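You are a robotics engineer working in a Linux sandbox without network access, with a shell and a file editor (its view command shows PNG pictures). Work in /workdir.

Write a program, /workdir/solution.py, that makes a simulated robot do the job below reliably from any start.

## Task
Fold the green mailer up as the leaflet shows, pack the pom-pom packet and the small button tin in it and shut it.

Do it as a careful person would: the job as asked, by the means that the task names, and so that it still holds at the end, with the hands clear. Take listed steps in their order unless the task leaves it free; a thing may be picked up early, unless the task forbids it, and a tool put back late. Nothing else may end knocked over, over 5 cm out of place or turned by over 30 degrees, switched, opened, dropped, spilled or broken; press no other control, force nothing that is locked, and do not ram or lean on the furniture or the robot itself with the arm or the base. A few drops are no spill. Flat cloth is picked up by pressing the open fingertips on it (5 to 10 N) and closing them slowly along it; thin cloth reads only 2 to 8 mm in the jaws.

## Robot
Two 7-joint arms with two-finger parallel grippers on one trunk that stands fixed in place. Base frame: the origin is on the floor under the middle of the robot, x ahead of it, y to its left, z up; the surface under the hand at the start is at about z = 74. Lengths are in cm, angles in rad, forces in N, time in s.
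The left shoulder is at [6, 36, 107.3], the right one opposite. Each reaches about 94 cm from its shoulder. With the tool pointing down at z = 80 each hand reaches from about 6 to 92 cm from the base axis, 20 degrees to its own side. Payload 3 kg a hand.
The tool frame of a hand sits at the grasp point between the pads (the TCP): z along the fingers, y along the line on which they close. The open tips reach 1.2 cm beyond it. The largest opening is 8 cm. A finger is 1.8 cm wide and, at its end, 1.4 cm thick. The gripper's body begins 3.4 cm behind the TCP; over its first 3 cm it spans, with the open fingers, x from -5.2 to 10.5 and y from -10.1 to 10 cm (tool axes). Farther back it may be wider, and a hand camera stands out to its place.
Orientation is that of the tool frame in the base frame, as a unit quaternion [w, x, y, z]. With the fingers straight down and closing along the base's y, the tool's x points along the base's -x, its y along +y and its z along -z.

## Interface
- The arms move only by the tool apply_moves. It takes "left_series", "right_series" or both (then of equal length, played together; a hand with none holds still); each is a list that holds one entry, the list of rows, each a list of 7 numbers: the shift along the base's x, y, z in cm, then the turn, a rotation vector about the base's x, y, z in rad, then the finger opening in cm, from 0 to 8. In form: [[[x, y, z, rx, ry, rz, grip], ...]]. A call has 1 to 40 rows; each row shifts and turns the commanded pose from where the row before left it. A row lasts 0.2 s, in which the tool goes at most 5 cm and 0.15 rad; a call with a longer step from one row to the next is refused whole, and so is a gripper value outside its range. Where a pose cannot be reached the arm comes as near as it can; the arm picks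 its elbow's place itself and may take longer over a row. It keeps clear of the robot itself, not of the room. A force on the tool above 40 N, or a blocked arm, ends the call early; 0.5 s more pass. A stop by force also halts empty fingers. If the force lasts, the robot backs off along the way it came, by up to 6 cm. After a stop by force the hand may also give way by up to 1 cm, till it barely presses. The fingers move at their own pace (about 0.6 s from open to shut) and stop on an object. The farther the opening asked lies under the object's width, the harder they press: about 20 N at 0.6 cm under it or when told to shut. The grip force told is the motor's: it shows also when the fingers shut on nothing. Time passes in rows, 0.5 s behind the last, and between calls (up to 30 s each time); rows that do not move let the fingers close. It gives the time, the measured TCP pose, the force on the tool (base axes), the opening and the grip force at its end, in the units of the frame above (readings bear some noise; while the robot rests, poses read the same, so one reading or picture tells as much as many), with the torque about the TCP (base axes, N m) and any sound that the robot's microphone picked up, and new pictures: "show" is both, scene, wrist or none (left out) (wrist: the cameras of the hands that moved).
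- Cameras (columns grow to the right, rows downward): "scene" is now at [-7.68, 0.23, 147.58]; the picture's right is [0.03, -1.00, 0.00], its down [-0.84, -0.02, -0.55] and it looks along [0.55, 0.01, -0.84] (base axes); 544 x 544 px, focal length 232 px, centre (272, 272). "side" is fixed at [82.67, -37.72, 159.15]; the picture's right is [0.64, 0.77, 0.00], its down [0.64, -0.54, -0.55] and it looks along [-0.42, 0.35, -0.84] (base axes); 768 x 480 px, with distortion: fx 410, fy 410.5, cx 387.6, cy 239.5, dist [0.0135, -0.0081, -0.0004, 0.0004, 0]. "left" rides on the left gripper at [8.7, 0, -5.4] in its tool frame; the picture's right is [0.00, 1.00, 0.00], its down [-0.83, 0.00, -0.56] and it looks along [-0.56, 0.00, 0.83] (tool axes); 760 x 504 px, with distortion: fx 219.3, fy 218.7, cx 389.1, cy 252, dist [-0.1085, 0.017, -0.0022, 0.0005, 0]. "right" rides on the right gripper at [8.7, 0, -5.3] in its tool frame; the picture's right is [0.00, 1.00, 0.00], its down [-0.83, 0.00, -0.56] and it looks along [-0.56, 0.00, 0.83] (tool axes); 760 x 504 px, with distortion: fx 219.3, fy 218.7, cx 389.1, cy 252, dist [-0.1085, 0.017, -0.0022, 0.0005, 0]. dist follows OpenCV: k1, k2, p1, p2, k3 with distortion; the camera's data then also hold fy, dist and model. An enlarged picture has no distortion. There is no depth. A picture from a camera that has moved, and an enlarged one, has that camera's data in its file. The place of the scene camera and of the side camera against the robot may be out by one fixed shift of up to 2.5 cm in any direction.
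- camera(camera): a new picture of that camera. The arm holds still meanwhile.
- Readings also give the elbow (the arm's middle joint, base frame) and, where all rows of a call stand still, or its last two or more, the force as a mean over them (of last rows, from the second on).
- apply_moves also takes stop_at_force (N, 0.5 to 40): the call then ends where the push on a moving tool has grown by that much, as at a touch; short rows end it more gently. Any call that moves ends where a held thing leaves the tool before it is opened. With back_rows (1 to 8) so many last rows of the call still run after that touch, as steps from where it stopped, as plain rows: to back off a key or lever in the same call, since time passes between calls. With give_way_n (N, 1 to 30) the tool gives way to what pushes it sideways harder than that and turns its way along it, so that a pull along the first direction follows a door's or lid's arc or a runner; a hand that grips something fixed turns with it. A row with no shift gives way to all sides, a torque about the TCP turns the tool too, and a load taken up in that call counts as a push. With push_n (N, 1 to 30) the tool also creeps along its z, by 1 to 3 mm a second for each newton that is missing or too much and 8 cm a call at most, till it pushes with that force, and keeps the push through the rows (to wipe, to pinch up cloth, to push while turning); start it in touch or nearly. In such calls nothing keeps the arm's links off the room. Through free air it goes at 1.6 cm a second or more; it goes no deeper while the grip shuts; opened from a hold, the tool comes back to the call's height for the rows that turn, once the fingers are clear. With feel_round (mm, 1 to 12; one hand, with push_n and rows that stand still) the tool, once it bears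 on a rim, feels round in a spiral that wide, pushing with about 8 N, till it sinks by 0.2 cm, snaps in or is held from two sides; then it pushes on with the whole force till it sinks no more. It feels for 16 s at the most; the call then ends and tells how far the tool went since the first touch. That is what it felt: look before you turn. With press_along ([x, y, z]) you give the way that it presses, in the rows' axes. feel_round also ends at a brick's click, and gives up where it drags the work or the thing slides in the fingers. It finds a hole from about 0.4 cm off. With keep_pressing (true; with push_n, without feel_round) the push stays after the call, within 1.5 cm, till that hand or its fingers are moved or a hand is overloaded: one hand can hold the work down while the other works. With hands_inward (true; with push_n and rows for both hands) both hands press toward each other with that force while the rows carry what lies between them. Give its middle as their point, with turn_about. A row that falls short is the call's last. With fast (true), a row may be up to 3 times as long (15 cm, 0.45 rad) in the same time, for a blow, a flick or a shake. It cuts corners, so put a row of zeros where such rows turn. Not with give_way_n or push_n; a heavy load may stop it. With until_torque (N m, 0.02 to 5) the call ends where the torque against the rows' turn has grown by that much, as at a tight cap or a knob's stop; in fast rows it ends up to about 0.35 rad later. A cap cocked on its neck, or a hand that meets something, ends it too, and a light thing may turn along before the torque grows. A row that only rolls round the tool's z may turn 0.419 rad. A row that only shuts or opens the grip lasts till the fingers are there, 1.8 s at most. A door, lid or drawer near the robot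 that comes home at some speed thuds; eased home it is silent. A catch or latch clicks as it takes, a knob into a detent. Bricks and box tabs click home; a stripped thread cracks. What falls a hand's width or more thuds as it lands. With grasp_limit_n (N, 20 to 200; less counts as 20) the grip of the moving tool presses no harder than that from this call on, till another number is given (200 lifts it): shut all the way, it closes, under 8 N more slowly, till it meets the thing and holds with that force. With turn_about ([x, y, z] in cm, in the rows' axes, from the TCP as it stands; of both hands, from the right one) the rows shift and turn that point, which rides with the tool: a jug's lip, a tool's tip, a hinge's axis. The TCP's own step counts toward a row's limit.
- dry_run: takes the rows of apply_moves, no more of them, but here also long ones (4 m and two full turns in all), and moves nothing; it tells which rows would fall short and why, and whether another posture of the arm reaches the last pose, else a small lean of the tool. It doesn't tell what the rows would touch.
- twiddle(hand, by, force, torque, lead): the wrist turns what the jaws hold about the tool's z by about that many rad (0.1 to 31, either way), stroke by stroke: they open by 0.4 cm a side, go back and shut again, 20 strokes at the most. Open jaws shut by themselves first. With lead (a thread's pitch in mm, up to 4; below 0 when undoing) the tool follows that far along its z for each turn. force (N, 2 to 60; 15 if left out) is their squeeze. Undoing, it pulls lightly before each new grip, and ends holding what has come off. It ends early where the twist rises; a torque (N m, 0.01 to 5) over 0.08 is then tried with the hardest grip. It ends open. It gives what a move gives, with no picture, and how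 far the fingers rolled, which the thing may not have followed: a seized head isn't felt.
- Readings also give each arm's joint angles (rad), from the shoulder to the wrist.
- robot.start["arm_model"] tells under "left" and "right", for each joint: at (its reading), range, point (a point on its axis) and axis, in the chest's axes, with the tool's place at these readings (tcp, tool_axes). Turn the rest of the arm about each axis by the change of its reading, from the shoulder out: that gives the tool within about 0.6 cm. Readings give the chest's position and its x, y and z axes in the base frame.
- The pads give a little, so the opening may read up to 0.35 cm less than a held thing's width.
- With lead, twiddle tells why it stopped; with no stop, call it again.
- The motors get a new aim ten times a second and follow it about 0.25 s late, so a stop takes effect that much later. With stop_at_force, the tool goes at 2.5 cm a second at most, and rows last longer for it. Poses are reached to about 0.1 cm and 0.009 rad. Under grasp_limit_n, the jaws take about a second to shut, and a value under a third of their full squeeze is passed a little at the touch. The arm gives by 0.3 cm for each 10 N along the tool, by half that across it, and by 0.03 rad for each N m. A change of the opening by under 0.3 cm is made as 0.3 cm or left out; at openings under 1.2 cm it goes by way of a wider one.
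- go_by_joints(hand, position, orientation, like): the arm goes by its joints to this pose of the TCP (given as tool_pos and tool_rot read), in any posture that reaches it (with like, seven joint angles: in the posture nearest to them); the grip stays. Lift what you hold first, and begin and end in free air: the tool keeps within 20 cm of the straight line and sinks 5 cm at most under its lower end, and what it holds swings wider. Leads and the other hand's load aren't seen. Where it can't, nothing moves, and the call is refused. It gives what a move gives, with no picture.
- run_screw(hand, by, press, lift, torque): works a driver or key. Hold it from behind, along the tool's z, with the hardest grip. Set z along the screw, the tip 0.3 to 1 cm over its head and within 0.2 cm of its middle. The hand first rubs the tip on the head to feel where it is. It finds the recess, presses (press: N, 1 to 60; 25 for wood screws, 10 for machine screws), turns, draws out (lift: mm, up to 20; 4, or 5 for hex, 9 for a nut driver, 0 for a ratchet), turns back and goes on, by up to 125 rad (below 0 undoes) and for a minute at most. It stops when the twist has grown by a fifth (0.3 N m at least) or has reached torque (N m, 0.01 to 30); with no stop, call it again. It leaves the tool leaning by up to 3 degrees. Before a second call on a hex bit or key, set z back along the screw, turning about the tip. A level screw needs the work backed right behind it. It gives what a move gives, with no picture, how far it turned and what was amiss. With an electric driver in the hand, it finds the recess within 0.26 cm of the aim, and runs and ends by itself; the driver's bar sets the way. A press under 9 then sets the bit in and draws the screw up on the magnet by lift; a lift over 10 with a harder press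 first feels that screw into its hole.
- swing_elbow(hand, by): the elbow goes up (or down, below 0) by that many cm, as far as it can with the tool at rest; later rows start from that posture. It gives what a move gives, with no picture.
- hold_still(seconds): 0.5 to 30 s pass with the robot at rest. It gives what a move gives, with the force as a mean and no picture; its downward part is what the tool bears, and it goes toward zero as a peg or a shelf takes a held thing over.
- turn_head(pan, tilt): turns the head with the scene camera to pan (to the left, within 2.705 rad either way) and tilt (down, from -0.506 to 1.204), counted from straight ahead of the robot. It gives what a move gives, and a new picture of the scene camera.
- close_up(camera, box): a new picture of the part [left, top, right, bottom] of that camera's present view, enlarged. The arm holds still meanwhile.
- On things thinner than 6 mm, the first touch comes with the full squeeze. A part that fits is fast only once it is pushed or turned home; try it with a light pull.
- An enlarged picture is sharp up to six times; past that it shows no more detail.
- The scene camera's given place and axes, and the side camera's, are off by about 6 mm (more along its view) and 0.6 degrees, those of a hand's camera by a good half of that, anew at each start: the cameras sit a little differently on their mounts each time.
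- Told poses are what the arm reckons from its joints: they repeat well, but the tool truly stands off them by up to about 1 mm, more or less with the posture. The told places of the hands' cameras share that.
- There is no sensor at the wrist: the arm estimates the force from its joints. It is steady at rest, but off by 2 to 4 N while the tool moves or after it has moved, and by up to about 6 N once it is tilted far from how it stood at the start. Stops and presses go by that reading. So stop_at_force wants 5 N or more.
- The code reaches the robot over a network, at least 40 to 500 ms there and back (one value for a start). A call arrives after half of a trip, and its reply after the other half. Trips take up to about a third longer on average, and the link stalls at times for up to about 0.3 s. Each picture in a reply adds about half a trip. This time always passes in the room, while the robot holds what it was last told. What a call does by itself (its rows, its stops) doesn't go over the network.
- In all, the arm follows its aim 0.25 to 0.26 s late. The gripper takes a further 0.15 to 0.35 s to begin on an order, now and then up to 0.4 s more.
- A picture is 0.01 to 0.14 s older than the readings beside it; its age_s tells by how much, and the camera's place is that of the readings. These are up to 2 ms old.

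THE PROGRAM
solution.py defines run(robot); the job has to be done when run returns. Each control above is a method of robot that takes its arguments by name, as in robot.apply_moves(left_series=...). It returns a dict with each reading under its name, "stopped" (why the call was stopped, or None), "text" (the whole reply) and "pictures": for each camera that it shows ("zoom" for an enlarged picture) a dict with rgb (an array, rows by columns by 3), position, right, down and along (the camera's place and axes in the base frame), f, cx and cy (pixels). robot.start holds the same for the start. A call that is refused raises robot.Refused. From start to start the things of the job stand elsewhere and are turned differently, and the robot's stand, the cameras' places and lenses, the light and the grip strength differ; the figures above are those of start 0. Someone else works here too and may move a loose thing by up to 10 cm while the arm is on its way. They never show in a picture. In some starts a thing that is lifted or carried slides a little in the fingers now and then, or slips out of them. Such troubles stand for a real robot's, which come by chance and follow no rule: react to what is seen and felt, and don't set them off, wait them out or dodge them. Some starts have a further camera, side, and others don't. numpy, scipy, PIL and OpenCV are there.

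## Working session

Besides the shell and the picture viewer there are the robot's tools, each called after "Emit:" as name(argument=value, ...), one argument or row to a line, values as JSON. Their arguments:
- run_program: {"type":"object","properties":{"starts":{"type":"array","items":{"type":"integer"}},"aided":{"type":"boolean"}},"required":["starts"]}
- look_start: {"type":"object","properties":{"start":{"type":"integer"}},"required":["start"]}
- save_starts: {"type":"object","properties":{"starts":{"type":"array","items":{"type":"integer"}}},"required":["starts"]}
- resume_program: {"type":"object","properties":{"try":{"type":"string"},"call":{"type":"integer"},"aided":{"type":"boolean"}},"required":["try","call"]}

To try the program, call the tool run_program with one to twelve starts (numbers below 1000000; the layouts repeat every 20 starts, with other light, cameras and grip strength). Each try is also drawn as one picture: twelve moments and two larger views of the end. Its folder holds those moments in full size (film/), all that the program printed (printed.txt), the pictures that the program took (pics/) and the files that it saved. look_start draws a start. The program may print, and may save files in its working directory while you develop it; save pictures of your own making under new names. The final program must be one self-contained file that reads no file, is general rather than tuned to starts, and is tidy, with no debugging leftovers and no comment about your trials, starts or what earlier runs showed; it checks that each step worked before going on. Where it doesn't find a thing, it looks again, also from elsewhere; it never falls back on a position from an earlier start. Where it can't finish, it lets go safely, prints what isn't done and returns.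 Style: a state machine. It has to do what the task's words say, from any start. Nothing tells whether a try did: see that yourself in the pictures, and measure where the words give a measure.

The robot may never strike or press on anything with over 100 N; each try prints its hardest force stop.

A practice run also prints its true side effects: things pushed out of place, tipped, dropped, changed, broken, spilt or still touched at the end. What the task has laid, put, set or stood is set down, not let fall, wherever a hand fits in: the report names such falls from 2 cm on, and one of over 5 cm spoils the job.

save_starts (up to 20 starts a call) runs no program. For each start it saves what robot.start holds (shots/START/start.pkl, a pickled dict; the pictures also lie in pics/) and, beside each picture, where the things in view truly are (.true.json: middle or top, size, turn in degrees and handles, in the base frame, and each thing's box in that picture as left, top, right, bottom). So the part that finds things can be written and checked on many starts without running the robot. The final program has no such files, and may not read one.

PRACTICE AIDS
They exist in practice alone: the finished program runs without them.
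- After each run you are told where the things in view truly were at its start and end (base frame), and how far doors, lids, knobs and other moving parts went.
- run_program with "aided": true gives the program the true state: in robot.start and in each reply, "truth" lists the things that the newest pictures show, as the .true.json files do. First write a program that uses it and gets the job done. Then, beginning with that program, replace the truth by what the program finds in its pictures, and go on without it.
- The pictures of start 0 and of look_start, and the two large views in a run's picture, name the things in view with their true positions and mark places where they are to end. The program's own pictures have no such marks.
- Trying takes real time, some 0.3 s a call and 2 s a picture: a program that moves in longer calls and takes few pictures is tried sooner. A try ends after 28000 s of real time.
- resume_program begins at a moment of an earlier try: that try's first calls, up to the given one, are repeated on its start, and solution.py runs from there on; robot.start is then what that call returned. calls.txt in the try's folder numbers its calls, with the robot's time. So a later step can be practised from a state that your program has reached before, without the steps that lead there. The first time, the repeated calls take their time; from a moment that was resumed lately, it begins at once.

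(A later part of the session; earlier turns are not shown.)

```bash
cd /workdir; cat src/5_pushing.py src/6_cell.py
```

```text
# ---------------------------------------------------------------- pushing the flat blank

Table = namedtuple("Table", "z edge far")
Push = namedtuple("Push", "track normal result")
GYRATION = 13.3  # how far from its centre the blank's friction acts
FINGERS = 1.45  # half the width of the shut fingertips


def flat(points):
    """Places on the table as complex numbers."""
    return np.asarray(points)[..., 0] + 1j * np.asarray(points)[..., 1]


def straight_edges():
    """Where a fingertip fits against the blank's outline: places from its centre, and inward normals."""
    outlines = [np.float32(panel.corners[:, :2]) for panel in PANELS.values()]

    def on_card(z):
        return any(cv2.pointPolygonTest(outline, (z.real, z.imag), False) >= 0 for outline in outlines)

    rim = [(p, n) for points, normals in RIMS.values() for p, n in zip(flat(points), flat(normals))]
    fit = [(p, n) for p, n in rim if all(on_card(p + n * complex(-0.2, aside)) for aside in (-1.6, 1.6))
           and not any(on_card(p + n * complex(out, aside)) for out in (0.4, 2, 4.5) for aside in (-2, 0, 2))]
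    places, normals = np.array(fit[::3]).T
    return places - flat(CENTRE), -normals


class PushPlanner:
    """Searches for pushes of one finger that bring the blank square to the table's near edge.

    A push in a fixed direction of the blank moves it along an arc. States are the place of the
    blank's centre and its heading, both as complex numbers.
    """

    def __init__(self, table):
        self.table = table
        places, normals = straight_edges()
        place, normal, skew, length = np.broadcast_arrays(
            places[:, None, None], normals[:, None, None], np.radians([-9, 0, 9])[:, None], vec(1.5, 3, 5, 8, 12, 17))
        force = normal * np.exp(1j * skew)
        rate = (np.conj(place) * force).imag / GYRATION ** 2 + 1e-9
        travel = length / abs(force + 1j * rate * place)
        keep = abs(rate * travel) < np.radians(48)
        self.place, self.normal, self.length = place[keep], normal[keep], length[keep]
        self.pivot, self.angle = (1j * force / rate)[keep], (rate * travel)[keep]
        corners = np.vstack([panel.corners for panel in PANELS.values()])
        self.hull = flat(cv2.convexHull(np.float32(corners[:, :2]))[:, 0]) - flat(CENTRE)

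    def distance(self, centre, heading):
        """How far a state is from those in which the front wall overhangs."""
        base, yaw = centre - flat(CENTRE) * heading, abs(np.angle(heading))
        ahead = np.maximum(abs(base.real - self.table.edge - 8.6) - 0.6, 0)
        return np.sqrt(ahead ** 2 + np.maximum(abs(base.imag) - 4, 0) ** 2 + (GYRATION * np.maximum(yaw - 0.1, 0)) ** 2)

    def trespass(self, centre, heading, things):
        """By how much the blank comes too near the edge, the back of the table or other things."""
        hull = centre[:, None] + heading[:, None] * self.hull
        worst = np.maximum.reduce([self.table.edge + 7 - centre.real, hull.real.max(1) - self.table.far + 2,
                                   abs(hull.imag).max(1) - 40])
        for thing in things:
            worst = np.maximum(worst, 6.5 - abs(hull - thing).min(1))
        return np.maximum(worst, 0)

    def carried(self, points, share):
        return self.pivot + (points - self.pivot) * np.exp(1j * self.angle * share)

    def successors(self, centre, heading):
        finger = self.place - FINGERS * self.normal
        track = centre[:, None] + heading[:, None] * np.array(
            [finger - self.normal, self.carried(finger, 0.5), self.carried(finger, 1)])[:, None]
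        free = ((track.real > self.table.edge + 2.5) & (track.real < min(self.table.far - 11.5, 74))
                & (abs(track.imag) < 33)).all(0)
        state, push = np.nonzero(free)
        return (state, push, centre[state] + heading[state] * self.carried(0, 1)[push],
                heading[state] * np.exp(1j * self.angle[push]))

    def plan(self, mailer, things):
        """The first push of the best series, or None if none gains anything."""
        centre, heading = np.array([flat(mailer.world(CENTRE))]), np.exp(1j * np.radians([mailer.yaw]))
        start = centre[0], heading[0]
        first, spent, best = None, np.zeros(1), (4 * self.distance(*start) + 20, None)
        for _ in range(10):
            allowed = self.trespass(centre, heading, things)
            state, push, centre, heading = self.successors(centre, heading)
            first, spent = push if first is None else first[state], spent[state] + 5 + 0.3 * self.length[push]
            left = self.distance(centre, heading)
            order = np.argsort(spent + 2 * left)
            order = order[self.trespass(centre[order], heading[order], things) <= allowed[state[order]]]
            cell = np.round(centre[order] / 1.5) + 1000 * np.round(np.angle(heading[order]) / 0.1)
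            order = order[np.sort(np.unique(cell, return_index=True)[1])[:80]]
            if not len(order):
                break
            centre, heading, first, spent, left = (a[order] for a in (centre, heading, first, spent, left))
            cost = spent + 4 * left + 6 * (left > 0)
            best = min(best, (cost.min(), first[cost.argmin()]), key=lambda option: option[0])
            if spent.min() + 5 > best[0]:
                break
        return None if best[1] is None else self.describe(best[1], mailer, *start)

    def describe(self, push, mailer, centre, heading):
        finger = self.place - FINGERS * self.normal
        track = [(finger - 1.2 * self.normal)[push]] + [self.carried(finger, s)[push] for s in np.linspace(0, 1, 7)]
        base = centre + heading * self.carried(-flat(CENTRE), 1)[push]
        result = replace(mailer, x=base.real, y=base.imag, yaw=wrap(mailer.yaw + np.degrees(self.angle[push])))
        normal = np.degrees(np.angle(heading * self.normal[push]) + self.angle[push] / 2)
        return Push([(z.real, z.imag) for z in centre + heading * np.array(track)], normal, result)

# ---------------------------------------------------------------- looking and holding

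class Workplace:
    """What is known of the table and the mailer, and the ways to look at it and to hold it."""

    def __init__(self, robot):
        self.robot, self.arms = robot, Arms(robot)
        self.table = Table(z=74.0, edge=None, far=None)
        self.mailer = self.scene = None
        self.mounts = {"scene": None, "left": None, "right": None}
        self.holds = {LEFT: None, RIGHT: None}

    def view(self, camera):
        return View(self.robot.camera(camera=camera)["pictures"][camera], self.mounts[camera])

    def zoom(self, point, reach):
        """The head's enlarged view of what lies within reach of a point."""
        scene = View(self.scene, self.mounts["scene"])
        half = min(reach / scene.pixel_size(point), min(scene.centre))
        u, v = np.clip(scene.project(point), half, vec(*scene.rgb.shape[1::-1]) - half)
        reply = self.robot.close_up(camera="scene", box=[int(u - half), int(v - half), int(u + half), int(v + half)])
        return View(reply["pictures"]["zoom"], self.mounts["scene"])

    def look(self, *creases, expected=None):
        """Find the mailer again, and how far the given creases are folded."""
        guess = expected or self.mailer
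        for reach, yaws in ((32, None), (45, range(-30, 31, 5)), (70, range(-180, 180, 5))):
            view = self.zoom(guess.world((5, 0, 4)), reach)
            start = guess if yaws is None else match_coarsely(view, guess, guess.yaw + np.array(yaws))
            found, _, share = fit_edges([view.picture], start, creases, self.mounts["scene"])
            if share > 0.6:
                self.mailer = found
                return view
        raise Trouble("the mailer isn't seen as it should look")

    def rest(self, side, R=None, grip=None):
        """Lift the hand and take it to its side of the table, out of the head's view of the mailer."""
        now, goal = self.arms.aim[side], vec(47, 28 * side, self.table.z + 24)
        rise = np.clip(self.table.z + 12 - now.p[2], 0, None)
        self.arms.move(side, now.shifted(z=rise), Pose(goal, now.R if R is None else R, grip), speed=4)

    def ready(self, side, pose, like):
        """Rest the hand, turned as for a pose and with its arm in the given posture."""
        self.rest(side, grip=pose.grip)
        self.arms.swing(side, self.arms.aim[side]._replace(R=pose.R), like)

    def move(self, side, *path, **options):
        """Move through poses that are given for the left hand in the mailer's frame."""
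        return self.arms.move(side, *(self.mailer.pose(side, pose) for pose in path), **options)

    def play(self, side, stroke):
        if stroke.like:
            self.ready(side, self.mailer.pose(side, stroke.legs[0].poses[0]), stroke.like)
        for leg in stroke.legs:
            try:
                self.move(side, *leg.poses, speed=leg.speed, spin=leg.spin)
            except Dropped:
                if len(leg.poses) > 1:
                    raise
                self.move(side, *leg.poses, speed=leg.speed, spin=leg.spin)
            if leg.dwell:
                self.arms.wait(leg.dwell)

    def hold(self, side, hold):
        """Take a hold on the mailer, unless the hand has it already."""
        if self.holds[side] is hold:
            return
        self.let_go(side)
        self.ready(side, self.mailer.pose(side, hold.pose), hold.like)
        for _ in range(3):
            aimed_at = self.mailer
            self.move(side, hold.pose.shifted(*hold.way).shifted(z=3))
            self.look()
            if self.mailer.off(aimed_at) < 1:
                break
        self.holds[side] = hold
        if hold.newtons:
            self.move(side, hold.pose.shifted(*hold.way), hold.pose.shifted(z=2))
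            self.arms.press(side, self.mailer.pose(side, hold.pose), hold.newtons)
            return
        sag = 0 if hold is SIDE_PINCH else -0.45
        self.move(side, hold.pose.shifted(*hold.way).shifted(sag), hold.pose.shifted(sag), speed=2)
        self.move(side, hold.pose.shifted(sag / 3).opened(hold.wall + 0.9))
        self.move(side, hold.pose.opened(0), grasp_limit_n=200)
        if abs(self.arms.read(side, "opening") - hold.wall) > 0.25:
            raise Trouble("the fingers didn't close on the wall")

    def let_go(self, side):
        hold, self.holds[side] = self.holds[side], None
        if hold is None:
            return
        if hold.newtons:
            self.arms.move(side, self.arms.pose(side).shifted(z=0.6).opened(None), speed=0.4)
        else:
            self.arms.open(side, 3)
        way = self.mailer.R @ (vec(*hold.way) * (1, side, 1))
        self.arms.move(side, self.arms.aim[side].shifted(*way))
        self.rest(side)

    def let_go_all(self):
        for side in HAND:
            self.let_go(side)

    def drag(self, side, x):
        """Slide the mailer by its front wall to the middle of the table, square to the robot."""
        self.hold(side, HANDLE)
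        start = self.mailer
        way = [replace(start, x=start.x + (x - start.x) * t, y=start.y * (1 - t), yaw=start.yaw * (1 - t))
               for t in np.linspace(0, 1, 9)]
        grasp = HANDLE.pose.opened(None)
        self.arms.move(side, *(place.pose(side, grasp).shifted(z=0.2) for place in way), way[-1].pose(side, grasp),
                       speed=1.5, spin=0.08)
        self.look(expected=way[-1])
```

```bash
cd /workdir; cat src/7_job.py dev/harness.py dev/build.sh dev/logs.sh
```

```text
# ---------------------------------------------------------------- the job

class Job(Workplace):
    """The state machine. Each state is a method that does one step and checks it."""

    def states(self):
        return [
            ("find the mailer", self.survey),
            ("make room for the blank", self.make_room),
            ("square the blank to the table's edge", self.square_blank),
            ("make room for the hands", self.make_room),
            ("raise the front wall", self.raise_front_wall),
            ("loosen the back wall", self.loosen_back_wall),
            ("raise the back wall", self.raise_back_wall),
            ("bring the mailer within easy reach", self.centre_mailer),
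            *[(f"turn in the {HAND[side]} {end} ear", partial(self.turn_in_ear, side, end))
              for side in (RIGHT, LEFT) for end in ("back", "front")],
            *[(f"{verb} the {HAND[side]} side wall", partial(step, side))
              for side in (RIGHT, LEFT) for verb, step in (("raise", self.raise_side), ("lock", self.lock_side))],
            *[(f"pack the {item.name}", partial(self.pack, item)) for item in (PACKET, TIN)],
            *[(f"fold the {HAND[side]} wing", partial(self.fold_wing, side)) for side in (RIGHT, LEFT)],
            ("fold the tuck flap", self.fold_flap),
            ("shut the lid", self.shut_lid)]

    # ---- finding things

    def survey(self):
        """Find the blank and the table, and learn from them how the cameras sit."""
        for side in HAND:
            self.arms.move(side, Pose(vec(47, 42 * side, self.table.z + 30), DOWN, 8))
        self.scene = self.robot.turn_head(pan=0.0, tilt=0.97)["pictures"]["scene"]
        blank = match_coarsely(View(self.scene), Mailer(50, 0, self.table.z, 0), range(-180, 180, 5))
        middle, pictures = blank.world(CENTRE), []
        for camera, slant, reach in ((180, 0, 6), (90, 18, -2), (0, 0, 7)):
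            place = middle + vec(reach, 0, 26) @ turn((0, 0, 1), camera)
            self.arms.move(RIGHT, Pose(place, lean(180 - camera, slant, -camera), None), speed=4)
            pictures.append(self.view("right").picture)
        self.rest(RIGHT, lean(0, 0, -90))
        sights = [match_coarsely(View(picture), blank, blank.yaw + np.arange(-6, 7, 3)) for picture in pictures]
        blank, self.mounts["right"], share = fit_edges(pictures, sights[1], loose_mount=HAND_MOUNT)
        if share < 0.75:
            raise Trouble("the hand's camera doesn't see a flat blank")
        self.mounts["scene"] = None
        view = self.zoom(blank.world(CENTRE), 34)
        seen = match_coarsely(view, blank, blank.yaw + np.arange(-3, 4, 3))
        shift = np.r_[view.axes @ vec(blank.x - seen.x, blank.y - seen.y, 0), 0, 0, 0]
        _, self.mounts["scene"], share = fit_edges([view.picture], blank, (), shift, HEAD_MOUNT, move=False)
        edge = find_table_edge(View(pictures[-1], self.mounts["right"]), blank)
        if share < 0.75 or np.linalg.norm(self.mounts["scene"][:3]) > 5.5 or edge is None:
            raise Trouble("the cameras don't agree")
        self.mailer = blank
        self.table = Table(self.table.z, edge, find_far_limit(View(self.scene, self.mounts["scene"]), blank, edge))

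    def locate(self, item):
        """Where the item lies on the table, by the head's camera."""
        for y, reach in ((20 * item.side, 40), (0, 75)):
            view = self.zoom(vec(self.table.edge + 22, y, self.table.z), reach)
            place = find_item(view, item, self.table.z, self.table.edge)
            if place:
                return place
        raise Trouble(f"the {item.name} isn't seen")

    # ---- moving the things to pack

    def pick(self, item):
        """Grasp the item and lift it a little. Gives the frame in which it was grasped."""
        side, camera = item.side, HAND[item.side]
        place = self.locate(item)
        self.ready(side, Pose(None, DOWN, item.width + 2.6), UPRIGHT)
        for height, slant in ((13, 0), (5, GRASP_SLANT), (5, GRASP_SLANT)):
            aimed_at = place = replace(place, yaw=(place.yaw + 95) % 180 - 95 if item is PACKET else 0)
            above = place.pose(LEFT, item_grasp(0, 0, height, slant=slant))
            self.arms.move(side, above._replace(p=vec(*above.p[:2], max(above.p[2], self.table.z + 13))), above, speed=4)
            place = find_item(self.view(camera), item, place.z, self.table.edge, near=place)
            if place is None:
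                raise Trouble(f"the {item.name} isn't under the hand")
            place = replace(place, yaw=aimed_at.yaw + (wrap(2 * (place.yaw - aimed_at.yaw)) / 2 if item is PACKET else 0))
            if slant and place.off(aimed_at) < 1.2:
                break
        self.arms.move(side, place.pose(LEFT, item_grasp(0, 0, 3.2)))
        if self.arms.move(side, place.pose(LEFT, item_grasp(0, 0, GRASP_HEIGHT)), speed=0.4, stop_at_force=8):
            raise Trouble(f"a finger came down on the {item.name}")
        self.arms.open(side, 0, grasp_limit_n=20)
        self.arms.move(side, self.arms.aim[side].shifted(z=0.8), speed=0.5)
        if abs(self.arms.read(side, "opening") - item.width) > 0.5:
            raise Trouble(f"the {item.name} isn't in the fingers")
        return place

    def set_down(self, item, pose):
        """Lower the item toward a pose till something bears it or the hand, and let go."""
        self.arms.move(item.side, pose, speed=0.2, stop_at_force=6)
        self.arms.move(item.side, self.arms.pose(item.side).shifted(z=0.1).opened(item.width + 0.8))
        self.arms.wait(0.5)
        self.arms.move(item.side, self.arms.aim[item.side].shifted(-1, 0, 9), grasp_limit_n=200)
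        self.rest(item.side)

    def make_room(self):
        """Move the things to pack out of the way of the blank and of the hands."""
        def in_the_way(x, y):
            return abs(y) < 32.5 or abs(y) < 38 and abs(x - self.work_x() + 4) < 8.5

        self.things = []
        for item in (PACKET, TIN):
            place, y = self.locate(item), 33.5 * item.side
            card = flat(self.mailer.world(np.vstack([points for points, _ in RIMS.values()])))
            free = [x for x in np.arange(self.table.edge + 7, min(self.table.far - 8, 70))
                    if not in_the_way(x, y) and abs(card - complex(x, y)).min() > 7]
            if in_the_way(place.x, place.y) and free:
                spot = Frame(min(free, key=lambda x: abs(x - place.x)), y, self.table.z, 55 if item is PACKET else 0)
                self.pick(item)
                self.arms.move(item.side, spot.pose(LEFT, item_grasp(0, 0, GRASP_HEIGHT + 0.8)), speed=1.5, spin=0.1)
                self.set_down(item, spot.pose(LEFT, item_grasp(0, 0, GRASP_HEIGHT)))
                place = self.locate(item)
            self.things.append(complex(place.x, place.y))

    def pack(self, item):
        side = item.side
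        self.let_go_all()
        self.look()
        self.pick(item)
        x, y = item.spot
        self.arms.move(side, self.arms.aim[side].shifted(z=9))
        self.arms.move(side, *(self.mailer.pose(LEFT, item_grasp(*point)) for point in ((-4, 14 * side, 11), (x - 1, y, 10))))
        held = find_item(self.view(HAND[side]), item, self.table.z + 10 - GRASP_HEIGHT, self.table.edge)
        if held is None:
            raise Trouble(f"the {item.name} isn't seen in the fingers")
        x -= np.clip(self.mailer.local((held.x, held.y, 0))[0] - (x - 1), -1.5, 1.5)
        print("   held", self.mailer.local((held.x, held.y, 0))[:2], held.yaw)
        self.arms.move(side, *(self.mailer.pose(LEFT, item_grasp(x, y, z)) for z in (9, 3.4)), speed=1)
        self.set_down(item, self.mailer.pose(LEFT, item_grasp(x, y, 1.5)))

    # ---- folding the tray

    def square_blank(self):
        planner = PushPlanner(self.table)
        for _ in range(24):
            self.look()
            if planner.distance(flat(self.mailer.world(CENTRE)), np.exp(1j * np.radians(self.mailer.yaw))) < 0.8:
                return
            push = planner.plan(self.mailer, self.things)
            if push is None:
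                break
            self.push(push)
        raise Trouble("the blank can't be pushed to the table's edge")

    def push(self, push):
        side = LEFT if np.mean(push.track, 0)[1] > 0 else RIGHT
        R = lean(0, 0, side * ((side * push.normal + 60) % 180 + 30))
        track = [tip_at((x, y, self.table.z), R, 0) for x, y in push.track]
        self.ready(side, Pose(None, lean(0, 0, 120 * side), 0), UPRIGHT)
        self.arms.move(side, track[0].shifted(z=14), track[0].shifted(z=3), speed=4)
        self.arms.move(side, track[0].shifted(z=0.7), speed=1)
        self.arms.hover(side, 0.13)
        height = self.arms.aim[side].p[2] - track[0].p[2]
        self.arms.move(side, *(pose.shifted(z=height) for pose in track[1:]), speed=0.5, stop_at_force=9)
        away = -0.8 * vec(*cos_sin(push.normal), 0)
        self.arms.move(side, self.arms.aim[side].shifted(*away).shifted(z=0.4), speed=0.5)
        self.rest(side)
        self.look(expected=push.result)

    def raise_front_wall(self):
        self.hold(LEFT, ON_BASE)
        self.play(RIGHT, front_wall_stroke())
        self.rest(RIGHT)
        self.let_go(LEFT)
        self.look(expected=self.mailer.folded({"front": 82}))

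    def loosen_back_wall(self):
        """Lift the base against the back wall, so that the lid stands off the table afterward."""
        self.drag(RIGHT, max(min(self.table.far - 32, 49), self.table.edge + 6.5))
        self.hold(LEFT, ON_BACK)
        self.move(RIGHT, *map(tilted_handle, range(0, 66, 5)), speed=1)
        self.arms.wait(5)
        self.move(RIGHT, *map(tilted_handle, range(60, 34, -5)), speed=1)
        self.let_go(LEFT)
        self.move(RIGHT, *map(tilted_handle, range(30, -1, -5)), speed=1)
        self.look("back", expected=self.mailer.folded({"back": 25}))

    def raise_back_wall(self):
        self.hold(LEFT, ON_SIDE)
        self.let_go(RIGHT)
        self.look("back")
        self.play(RIGHT, back_wall_stroke(self.mailer.folds["back"]))
        self.rest(RIGHT)
        self.look("back", expected=self.mailer.folded({"back": 80}))

    def work_x(self):
        """Where the base has to be for the arms to get at all its sides."""
        return max(np.clip(self.table.far - 24, 47, 51.5), self.table.edge + 9)

    def centre_mailer(self):
        self.let_go(LEFT)
        self.drag(RIGHT, self.work_x())
        self.let_go(RIGHT)

    def turn_in_ear(self, side, end):
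        self.let_go(side)
        self.hold(-side, ON_SIDE)
        self.play(side, back_ear_stroke() if end == "back" else front_ear_stroke())
        self.rest(side)
        self.look(expected=self.mailer.folded({f"{HAND[side]} {end} ear": 88}))

    def raise_side(self, side):
        """Lift the mailer by its front wall, hook a fingertip under the side and swing it up."""
        self.let_go(side)
        self.hold(-side, FRONT_PINCH)
        if side == RIGHT:
            self.play(side, back_wall_nudge())
        grasp, put = self.arms.aim[-side], partial(self.mailer.pose, side)
        self.play(side, Stroke((0, 25, 20, 135, 75, 40, -55), [Leg([side_hook(-4.2, 24.5, 6)])]))
        self.arms.move_both({side: [put(side_hook(-4.2, 24, 1.15))], -side: [grasp.shifted(z=3 if side == RIGHT else 2.2)]}, 1)
        self.move(side, side_hook(-4.2, 21.6, 1.15), speed=0.4)
        self.arms.move_both({side: [put(side_hook(-4.2, 21.4, 1.3)), put(side_arc(15))],
                             -side: [grasp.shifted(z=0.3), grasp.shifted(z=-0.2)]}, 0.4)
        self.play(side, Stroke(None, [Leg([*map(side_arc, range(20, 91, 5))], 0.8, dwell=4),
                                      Leg([*map(side_arc, range(85, 44, -10)), side_arc(45).shifted(0, 1, 5)], 1.5)]))
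        self.look(expected=self.mailer.folded({f"{HAND[side]} outer": 48}))

    def lock_side(self, side):
        self.play(side, roll_stroke())
        self.arms.open(side, 3)
        self.arms.move(side, self.arms.aim[side].shifted(-1, 0, 9))
        self.rest(side)
        name = HAND[side]
        self.look(expected=self.mailer.folded({f"{name} outer": 90, f"{name} top": 85, f"{name} inner": 95, "front": 88, "back": 88}))

    # ---- shutting the lid

    def fold_wing(self, side):
        self.let_go(side)
        self.hold(-side, SIDE_PINCH)
        self.play(side, wing_stroke())
        self.rest(side)
        self.look("lid", expected=self.mailer.folded({f"{HAND[side]} wing": 90}))

    def fold_flap(self):
        self.play(LEFT, flap_stroke(self.mailer.folds["lid"] + self.mailer.folds["back"] - 90))
        self.rest(LEFT)
        self.look("lid", expected=self.mailer.folded({"lid": -20, "flap": 60}))

    def shut_lid(self):
        self.hold(RIGHT, ON_RIM)
        self.play(LEFT, closing_stroke())
        self.rest(LEFT)
        self.let_go(RIGHT)
        self.look(expected=self.mailer.folded({"lid": 90, "flap": 90}))


def run(robot):
    job = Job(robot)
    for name, state in job.states():
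        state()


# ======================= dev harness (not part of the final program)
import pickle as _pk, base64 as _b64, traceback as _tb, time as _time, builtins as _bi
np.set_printoptions(precision=2, suppress=True, linewidth=200)
_LOG = open('log.txt', 'w')
def print(*a): _LOG.write(' '.join(map(str, a)) + '\n'); _LOG.flush()
_SH = {'left lid wing':'Lw','right lid wing':'Rw','tuck flap':'flap','lid':'lid','back wall':'back','front wall':'front','left back ear':'Lbe','right back ear':'Rbe','left front ear':'Lfe','right front ear':'Rfe','left outer wall':'Lo','right outer wall':'Ro','left wall top':'Lt','right wall top':'Rt','left inner wall':'Li','right inner wall':'Ri'}
class _Proxy:
    def __init__(s, r, n): s._r = r; s.start = r.start; s.Refused = r.Refused; s.n = n; s.T = {}; s.fresh = {}; s.t = 0; s.maxf = 0; s.margin = (999,); s.pics = 0
    def __getattr__(s, k):
        def f(**kw):
            o = getattr(s._r, k)(**kw); s.n += 1; s.t = o.get('time_s', s.t)
            if o.get('truth'): s.fresh = {t['name']: t for t in o['truth']}; s.T.update(s.fresh)
            if o.get('pictures'): s.pic = o['pictures']
            ex = [l for l in o['text'].split('\n') if not l.startswith(('time_s', 'left_', 'right_', 'chest', 'head', 'stops so far', 'hardest press', 'left joints', 'right joints'))]
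            if k in ('apply_moves', 'go_by_joints', 'hold_still'):
                if o['stopped'] and 'as was asked' not in o['stopped']: print(f'  #{s.n} STOP', o['stopped'][:110])
                elif ex and not o['stopped']: print(f'  #{s.n} NOTE', ' / '.join(ex)[:200])
                for h in ('left', 'right'):
                    q = np.array(o[h + '_joint angles']); lim = np.array(_MODEL[h]['range']); m = np.degrees(np.minimum(q - lim[:, 0], lim[:, 1] - q))
                    s.margin = min(s.margin, (int(m.min()), h[0] + str(m.argmin() + 1)))
                    if h + '_series' in kw: s.maxf = max(s.maxf, np.linalg.norm(o[h + '_contact_force']))
                if VERBOSE: print(f'   #{s.n} {k[:5]}', *[f"{h[0]} {np.array(o[h+'_tool_pos'])} F{np.round(o[h+'_contact_force']).astype(int)} g{o[h+'_opening']} q{str(np.degrees(o[h+'_joint angles']).astype(int).tolist()).replace(' ','')}" for h in ('left', 'right') if h + '_series' in kw or kw.get('hand') == h])
            return o
        return f
VERBOSE = False; LOOKS = False; STATE = None; UNTIL = None; SNAP = True; _MODEL = None
def _angles(P, T=None):
    T = dict(T or P.fresh); m = P.T.get('green mailer')
    for k, e, sg in (('back wall', 'back ear', 1), ('front wall', 'front ear', -1)):
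        ax = [np.array(T[n]['axis']) * np.sign(T[n]['axis'][2]) for n in ('green mailer left ' + e, 'green mailer right ' + e) if n in T]
        if ax and 'green mailer ' + k not in T and abs(ax[0][2]) > 0.1 and m:
            c, sn = cos_sin(m['yaw'] + 90); T['green mailer ' + k] = {'now': np.degrees(np.arctan2(ax[0][2], sg * (ax[0][0] * c + ax[0][1] * sn)))}
    return ' '.join(f"{k}={T['green mailer '+n]['now']:.0f}" for n, k in _SH.items() if 'green mailer ' + n in T and abs(T['green mailer ' + n]['now']) > 1.5)
def _cmp(job):
    P = job.robot; M = job.mailer; m = P.T.get('green mailer')
    o = f'({M.x:.1f},{M.y:.1f},{M.yaw:.1f})' if M else ''
    if m and M: o += f" err({M.x-m['centre'][0]:.1f},{M.y-m['centre'][1]:.1f},{wrap(M.yaw-m['yaw']-90):.1f})" + (f" tilt{m['tilt']}" if m['tilt'] else '')
    return o
_fit = fit_edges
def fit_edges(*a, **k):
    o = _fit(*a, **k); fit_edges.share = o[2]; return o
_look = Workplace.look
def _look2(self, *a, **k):
    try: return _look(self, *a, **k)
    finally:
        if LOOKS or fit_edges.share < 0.6: print(f'    #{self.robot.n} look', _cmp(self), f'q{fit_edges.share:.2f}', *[f'{c}~{self.mailer.folds.get(c,0):.0f}' for c in a])
        if SNAP and self.robot.T: _SNAPS.append((self.robot.n, self.robot.pic.get('zoom'), self.mounts['scene'], vars(self.mailer), dict(self.robot.fresh), _CUR[0]))
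Workplace.look = _look2
_SNAPS = []; _CUR = ['']
_states = Job.states
def _enc(v):
    if isinstance(v, (Frame,)): return ('@', type(v).__name__, vars(v))
    if isinstance(v, Hold): return ('@', 'G', [k for k, g in globals().items() if g is v][0])
    if isinstance(v, (Pose, Table)): return ('@', type(v).__name__, v._asdict())
    if isinstance(v, dict): return {k: (np.zeros((544, 544, 3), np.uint8) if k == 'rgb' else _enc(x)) for k, x in v.items()}
    return v
def _dec(v):
    if isinstance(v, tuple) and v[:1] == ('@',): return globals()[v[2]] if v[1] == 'G' else globals()[v[1]](**v[2])
    if isinstance(v, dict): return {k: _dec(x) for k, x in v.items()}
    return v
def _states2(self):
    import zlib
    S = _states(self); out = []
    for i, (name, f) in enumerate(S):
        def g(i=i, name=name, f=f):
            P = self.robot; _CUR[0] = name; n0 = P.n; P.maxf = 0; P.margin = (999,)
            if UNTIL is not None and i > UNTIL: raise SystemExit
            if i < _FIRST[0]: return
            _FIRST[0] = 0
            d = {k: v for k, v in vars(self).items() if k not in ('robot', 'arms')}
            open(f'state_{i}_{n0}.txt', 'w').write(_b64.b64encode(zlib.compress(_pk.dumps((i, n0, _enc(d), _enc(self.arms.aim), _MODEL)))).decode())
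            try: return f()
            except Exception as e:
                print('  !!', type(e).__name__, str(e)[:120], *[f'{t.name}:{t.lineno}' for t in _tb.extract_tb(e.__traceback__)[1:]][-4:]); raise
            finally: print(f'{i} [{n0}] {name[:26]} t={P.t:.0f} F{P.maxf:.0f} m{P.margin[0]}{"".join(P.margin[1:])}', _cmp(self), _angles(P), self.table if i == 0 else '')
        out.append((name, g))
    return out
Job.states = _states2
_FIRST = [0]
_init = Workplace.__init__
def _init2(self, robot):
    global _MODEL
    import zlib
    if STATE:
        i, n, d, aim, _MODEL = _pk.loads(zlib.decompress(_b64.b64decode(STATE))); robot.start['arm_model'] = _MODEL
        _init(self, _Proxy(robot, n)); vars(self).update(_dec(d)); self.arms.aim = _dec(aim); _FIRST[0] = i
    else:
        _MODEL = robot.start['arm_model']; _init(self, _Proxy(robot, 0))
Workplace.__init__ = _init2
_run = run
def run(robot):
    try: _run(robot)
    except (SystemExit, Trouble): pass
    except Exception: print(_tb.format_exc()[-900:])
    finally:
        if _SNAPS: _pk.dump(_SNAPS, open('snaps.pkl', 'wb'))
#!/bin/bash
# dev/build.sh [final | RUN:STATE] ['python settings']
cd /workdir; cat src/[1-9]*.py > solution.py
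if [ "$1" != final ]; then
  cat dev/harness.py >> solution.py
  if [ -n "$1" ] && [ "$1" != - ]; then f=$(ls runs/${1%:*}*/state_${1#*:}_*.txt | sort -V | head -1); echo "STATE='$(cat $f)'" >> solution.py; echo $f; fi
  echo "$2" >> solution.py
fi
python3 -m py_compile solution.py
#!/bin/bash
n=${1:-$(ls /workdir/runs | tail -1 | cut -c1-3)}; for d in /workdir/runs/${n}_*; do echo "== $(basename $d)"; sed -E 's/out of reach, approached as far as the arm can/OOR/; s/ \(the readings are from after the stop\)//; s/; the commanded pose.*//; s/np.float64//g; s/([0-9]\.[0-9][0-9])[0-9]+/\1/g' $d/log.txt | cut -c1-220; done
```

```bash
cd /workdir; cat dev/kin.py dev/model.py dev/py
```

```text
import sys,pickle; sys.path.insert(0,'/workdir/dev')
from model import *
AM=pickle.load(open('/workdir/shots/17/start.pkl','rb'))['arm_model']
class Arm:
    def __init__(s,h):
        m=AM[h]; s.at=np.array(m['at']); s.lim=np.array(m['range']); s.P=np.array(m['point'])+A(0,0,107.3); s.ax=np.array(m['axis']); s.tcp=np.array(m['tcp'])+A(0,0,107.3); s.R=np.array(m['tool_axes']).T; s.h=h
    def fk(s,q):
        R=np.eye(3); t=np.zeros(3); P=[];X=[]
        for i in range(7):
            P.append(R@s.P[i]+t); X.append(R@s.ax[i]); r=Rot.from_rotvec(s.ax[i]*(q[i]-s.at[i])).as_matrix(); t=t+R@(s.P[i]-r@s.P[i]); R=R@r
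        p=R@s.tcp+t; P=np.array(P); X=np.array(X)
        return p,R@s.R,np.r_[np.cross(X,p-P).T,X.T*30],P
    def ik(s,p,R,q,pull=0,n=60):
        q=np.array(q,float); mid=s.lim.mean(1); half=np.ptp(s.lim,axis=1)/2
        for i in range(n):
            p0,R0,J,_=s.fk(q); e=np.r_[p-p0,rvec(R@R0.T)*30]
            if np.linalg.norm(e)<0.02 and (not pull or i>25): break
            e*=min(1,8/max(1e-9,np.linalg.norm(e))); Ji=J.T@np.linalg.inv(J@J.T+np.eye(6)*1.0); u=(q-mid)/half
            g=-np.sign(u)*np.maximum(np.abs(u)-0.75,0)*1.0-pull*A(0,0,q[2],0,0,0,0)
            q=np.clip(q+Ji@e+(np.eye(7)-np.linalg.pinv(J)@J)@g*(i<n-10),s.lim[:,0],s.lim[:,1])
        return q,np.linalg.norm(e)
ARM={h:Arm(h) for h in HANDS}
def reach(tag,h,ws,places=((35,0),(45,0),(56,0))):
    """ws in M0 coordinates; prints worst joint margins"""
    a=ARM[h]; o=[]
    for x,y in places:
        off=A(x,y,74); q=A(0.7,0.3,0,2.2,0,0.8,0.7); worst=(999,); err=0
        for i,w in enumerate(ws):
            q,e=a.ik(w[0]+off,w[1],q,pull=0.5*(i==0),n=150 if i==0 else 40); err=max(err,e)
            m=np.degrees(np.minimum(q-a.lim[:,0],a.lim[:,1]-q)); worst=min(worst,(int(m.min()),int(m.argmin())+1,i,int(np.degrees(q[2]))))
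        o.append(f"x{x}: m{worst[0]} j{worst[1]}@{worst[2]} q3={worst[3]}"+(f" ERR{err:.1f}" if err>0.1 else ''))
    print(' reach',tag,h,' | '.join(o))
def capsules(h,q):
    a=ARM[h]; p,R,J,P=a.fk(q); X=J[3:].T/30; s=1 if h=='right' else -1
    W=P[4]; f=X[4]*s; y=X[5]; z=R[:,2]; F=P[6]
    if f@(W-P[3])<0: f=-f
    return {'fore':(W-f*38,W-f*24,6),'slim':(W-f*20+s*y*7,W-f*4+s*y*9.5,3),'disc':(W+s*y*3,W+s*y*8,4.8),'w6':(W-s*y*1,W+s*y*2,5),'w7':(F-z*4.5,F+z*6.5,4.5),'elb':(P[3]-X[3]*5,P[3]+X[3]*5,6)}
def cpts(c): return np.linspace(c[0],c[1],8)
def armgap(ql,qr,g=(0,0)):
    L=capsules('left',ql); Rr=capsules('right',qr); o={}
    for a,ca in L.items():
        for b,cb in Rr.items(): o[a,b]=np.linalg.norm(cpts(ca)[:,None]-cpts(cb),axis=2).min()-ca[2]-cb[2]
    for h,q,C,i in (('left',ql,Rr,0),('right',qr,L,1)):
        p,R=ARM[h].fk(q)[:2]; H=hand(g[i])
        for k in ('body2','cam','black','grip'):
            for b,cb in C.items(): o[(k,b) if i==0 else (b,k)]=sdf(H[k],(cpts(cb)-p)@R).min()-cb[2]
    return sorted((round(float(d),1),k) for k,d in o.items())
def posture(h,w,q1,place):
    """IK with joint 1 held at q1 (deg); best of some seeds"""
    a=ARM[h]; lim=a.lim.copy(); a.lim[0]=rad(q1)+A(-1e-3,1e-3); best=None; p=w[0]+A(*place,74)
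    for q7 in(-2.2,0.3):
        q=A(rad(q1),0.7,rad(40-q1),2.2,0.5,0.6,q7)
        for i in range(70):
            p0,R0,J,_=a.fk(q); e=np.r_[p-p0,rvec(w[1]@R0.T)*30]; n=np.linalg.norm(e)
            if n<0.02: break
            J=J[:,1:]; q[1:]=np.clip(q[1:]+np.linalg.solve(J.T@J+np.eye(6),J.T@e*min(1,8/n)),lim[1:,0],lim[1:,1])
        if n<0.05: best=q; break
    a.lim[:]=lim; return best
def dense(ws,d=2,t=8):
    o=[ws[0]]
    for a,c in zip(ws,ws[1:]):
        r=rvec(c[1]@a[1].T); k=int(max(np.linalg.norm(c[0]-a[0])/d,np.degrees(np.linalg.norm(r))/t))+1
        o+=[(a[0]+(c[0]-a[0])*i/k,Rot.from_rotvec(r*i/k).as_matrix()@a[1])+tuple(c[2:]) for i in range(1,k+1)]
    return o
def follow(h,ws,q,place):
    a=ARM[h]; Q=[]; err=0
    for w in dense(ws):
        for i in range(25):
            p0,R0,J,_=a.fk(q); e=np.r_[w[0]+A(*place,74)-p0,rvec(w[1]@R0.T)*30]; n=np.linalg.norm(e)
            if n<0.02: break
            q=np.clip(q+J.T@np.linalg.solve(J@J.T+np.eye(6),e),a.lim[:,0],a.lim[:,1])
        Q.append(q); err=max(err,n)
    Q=np.array(Q); m=np.degrees(np.minimum(Q-a.lim[:,0],a.lim[:,1]-Q)); return Q,(int(m.min()),int(m.min(0).argmin())+1,round(float(err),1))
deg=lambda q:str([int(round(x)) for x in np.degrees(q)]).replace(' ','')
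def scan(tag,h,ws,hold,place,q1s=(-30,-15,0,15,30),hq=(-30,-15,0,15)):
    o='left' if h=='right' else 'right'; print(tag)
    HQ=[(x,posture(o,hold,x,place)) for x in hq]; HQ=[(x,q) for x,q in HQ if q is not None]
    print('  holder',*[deg(q) for x,q in HQ])
    for q1 in q1s:
        q=posture(h,ws[0],q1,place)
        if q is None: continue
        Q,m=follow(h,ws,q,place)
        g=[min(armgap(*((q,qo) if h=='left' else (qo,q)))[0] for q in Q[::-2]) for x,qo in HQ]
        print('  ',deg(Q[0]),'->',deg(Q[-1]),m,'gap',[x[0] for x in g],g[0][1] if g else '')
import sys; sys.path.insert(0,'/workdir/dev')
from lib import *
import builtins; print=builtins.print
def mir(P,sx=1,sy=1): return [(x*sx,y*sy) for x,y in P]
def sym(P): return P+mir(P[::-1],1,-1)
EAR=[(11.7,8.99),(11.55,11.85),(10.1,14.25),(6.45,14.25),(6.0,13.9),(5.95,8.99)]
WING=[(22.4,8.2),(20.5,13.65),(17.0,13.65),(16.1,13.1),(14.4,11.9),(13.4,10.9),(12.8,10.0),(12.35,8.9),(12.3,8.2)]
PAN={'base':(None,None,None,sym([(-5.65,9.25),(5.65,9.25)])),
 'front':('base',(-5.65,0),(-1,0),sym([(-11.87,9.1),(-5.65,9.1)])),
 'back':('base',(5.65,0),(1,0),sym([(5.65,9.1),(11.95,9.1)])),
 'lid':('back',(11.95,0),(1,0),sym([(11.95,8.35),(22.92,8.35)])),
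 'tuck':('lid',(22.92,0),(1,0),sym([(22.92,7.8),(26.4,7.8),(27.9,7.2),(28.62,5.6)]))}
for n,s in (('L',1),('R',-1)):
    PAN[n+'fe']=('front',(0,8.99*s),(0,s),mir(EAR,-1,s)); PAN[n+'be']=('back',(0,8.99*s),(0,s),mir(EAR,1,s))
    PAN[n+'w']=('lid',(0,8.2*s),(0,s),mir(WING,1,s))
    PAN[n+'o']=('base',(0,9.32*s),(0,s),mir([(-5.85,9.32),(-5.85,15.63),(5.85,15.63),(5.85,9.32)],1,s))
    PAN[n+'t']=(n+'o',(0,15.63*s),(0,s),mir([(-5.85,15.63),(-5.85,16.31),(5.85,16.31),(5.85,15.63)],1,s))
    PAN[n+'i']=(n+'t',(0,16.31*s),(0,s),mir([(-5.4,16.31),(-5.1,22.5),(5.1,22.5),(5.4,16.31)],1,s))
def frames(q):
    T={}
    for n,(par,o,u,_) in PAN.items():
        if par is None: T[n]=(np.eye(3),A(0,0,0.15)); continue
        R=rot((u[1],-u[0],0),q.get(n,0)); o=A(*o,0); Rp,tp=T[par]; T[n]=(Rp@R,tp+Rp@(o-R@o))
    return T
def samples(P,d=0.4):
    P=np.array(P,np.float32); lo,hi=P.min(0),P.max(0)
    G=np.stack(np.meshgrid(np.arange(lo[0],hi[0],d),np.arange(lo[1],hi[1],d)),-1).reshape(-1,2)
    G=[g for g in G if cv2.pointPolygonTest(P,(float(g[0]),float(g[1])),False)>=0]
    for a,c in zip(P,np.roll(P,-1,0)): G+=list(np.linspace(a,c,int(np.linalg.norm(a-c)/0.2)+2))
    G=np.array(G); return np.c_[G,G[:,0]*0]
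SAM={n:samples(v[3]) for n,v in PAN.items()}
def box(x,y,z): return (A(np.mean(x),np.mean(y),np.mean(z)),A(np.ptp(x),np.ptp(y),np.ptp(z))/2,np.eye(3))
def hand(g):
    H={}
    for n,s in(('+',1),('-',-1)):
        H['tip'+n]=box((-.9,.9),(s*g/2,s*(g/2+1.45)),(-.7,1.2))
        H['fin'+n]=(A(0,s*(g/2+1.35),-1.3),A(.95,.65,1.2),rot('x',s*30))
        H['fb'+n]=box((-1.05,1.05),(s*g/2,s*(g/2+2.65)),(-3.6,-2.2))
    H['body']=box((-2.2,2.2),(-10.1,10.1),(-6,-3.4)); H['body2']=box((-3.2,3.2),(-10.2,10.2),(-10.3,-5.2))
    H['black']=box((-5.2,-3.2),(-1.8,1.8),(-8.5,-4)); H['cam']=(A(8.7,0,-5.4),A(1.4,1.4,1.4),rot('y',-34))
    H['stalk']=(A(5.5,0,-7.6),A(3,.6,.6),rot('y',-30)); H['l7']=box((-4,4),(-4,4),(-16,-10.3))
    H['l7b']=(A(0,0,-13),A(4,4,2.8),rot('z',45)); H['grip']=(A(-4.3,-4.3,-13.5),A(3.2,2.2,2),rot('z',45))
    H['l6']=box((-4.6,4.6),(-4.6,4.6),(-26,-16))
    return H
def sdf(B,P):
    c,h,R=B; d=np.abs((P-c)@R)-h; return np.linalg.norm(np.maximum(d,0),axis=1)+np.minimum(d.max(1),0)
def bpts(B,d=0.8):
    c,h,R=B; G=np.stack(np.meshgrid(*[np.linspace(-a,a,max(2,int(2*a/d)+1)) for a in h]),-1).reshape(-1,3)
    G=G[(np.abs(np.abs(G)-h)<1e-6).any(1)]; return c+G@R.T
def card(q):
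    T=frames(q); return {n:SAM[n]@T[n][0].T+T[n][1] for n in PAN}
def clear(w,C,other=None):
    """w=(tcp,R,g) in M coordinates -> {(handpart,thing):distance}"""
    p,R,g=w; H=hand(g); out={}
    for n,P in C.items():
        L=(P-p)@R
        for k,B in H.items(): out[k,n]=sdf(B,L).min()-0.15
    for k,B in H.items():
        c,h,Rb=B; out[k,'table']=(p+R@c)[2]-np.abs((R@Rb)[2])@h
    if other is not None:
        for n,B in hand(other[2]).items():
            L=(bpts(B)@other[1].T+other[0]-p)@R
            for k,B2 in H.items(): out[k,'o.'+n]=sdf(B2,L).min()
    return out
def report(tag,seq,lim=0.8,skip=()):
    """seq: [(w,q,other)] ; prints the closest pairs over the sequence"""
    best={}
    for i,(w,q,o) in enumerate(seq):
        for k,d in clear(w,card(q),o).items():
            if d<best.get(k,(lim*(2.5 if k[1][:2]=='o.' else 1),))[0]: best[k]=(d,i)
    print(tag+':',', '.join(f'{a}/{b} {d:.1f}@{i}' for (a,b),(d,i) in sorted(best.items(),key=lambda t:t[1])[:14] if b not in skip and (a,b) not in skip))
M0=Frame(0,0,0,0)
def draw(items,name='/tmp/s.png',views=((200,35),(270,0),(180,0),(180,89)),S=11,W=480):
    rows=[]
    for ws,q in items:
        r=[]
        for az,el in views:
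            d=A(np.cos(rad(az))*np.cos(rad(el)),np.sin(rad(az))*np.cos(rad(el)),np.sin(rad(el))); x=np.cross(A(0,0,1),d); x/=np.linalg.norm(x); y=np.cross(x,d)
            im=np.full((W*3//4,W,3),255,np.uint8); F=[]; T=frames(q)
            for n,v in PAN.items(): F.append((np.c_[v[3],np.zeros(len(v[3]))]@T[n][0].T+T[n][1],(120,200,120)))
            for w,col in zip(ws,((255,170,150),(150,170,255))):
                for c,h,R in hand(w[2]).values():
                    for a in range(3):
                        for s in(-1,1):
                            e=np.roll(np.array([(s,-1,-1),(s,1,-1),(s,1,1),(s,-1,1)]),a,1)*h; F.append(((c+e@R.T)@w[1].T+w[0],col))
            for P,col in sorted(F,key=lambda f:f[0].mean(0)@d):
                uv=np.int32(np.c_[(P-A(0,0,8))@x,(P-A(0,0,8))@y]*S+(W/2,W*3/8)); cv2.fillPoly(im,[uv],col); cv2.polylines(im,[uv],True,(0,0,0),1,cv2.LINE_AA)
            r.append(im)
        rows.append(np.hstack(r))
    cv2.imwrite(name,np.vstack(rows))
#!/bin/bash
cd /workdir; PYTHONPATH=/workdir/dev:$PYTHONPATH exec python3 "$@"
```

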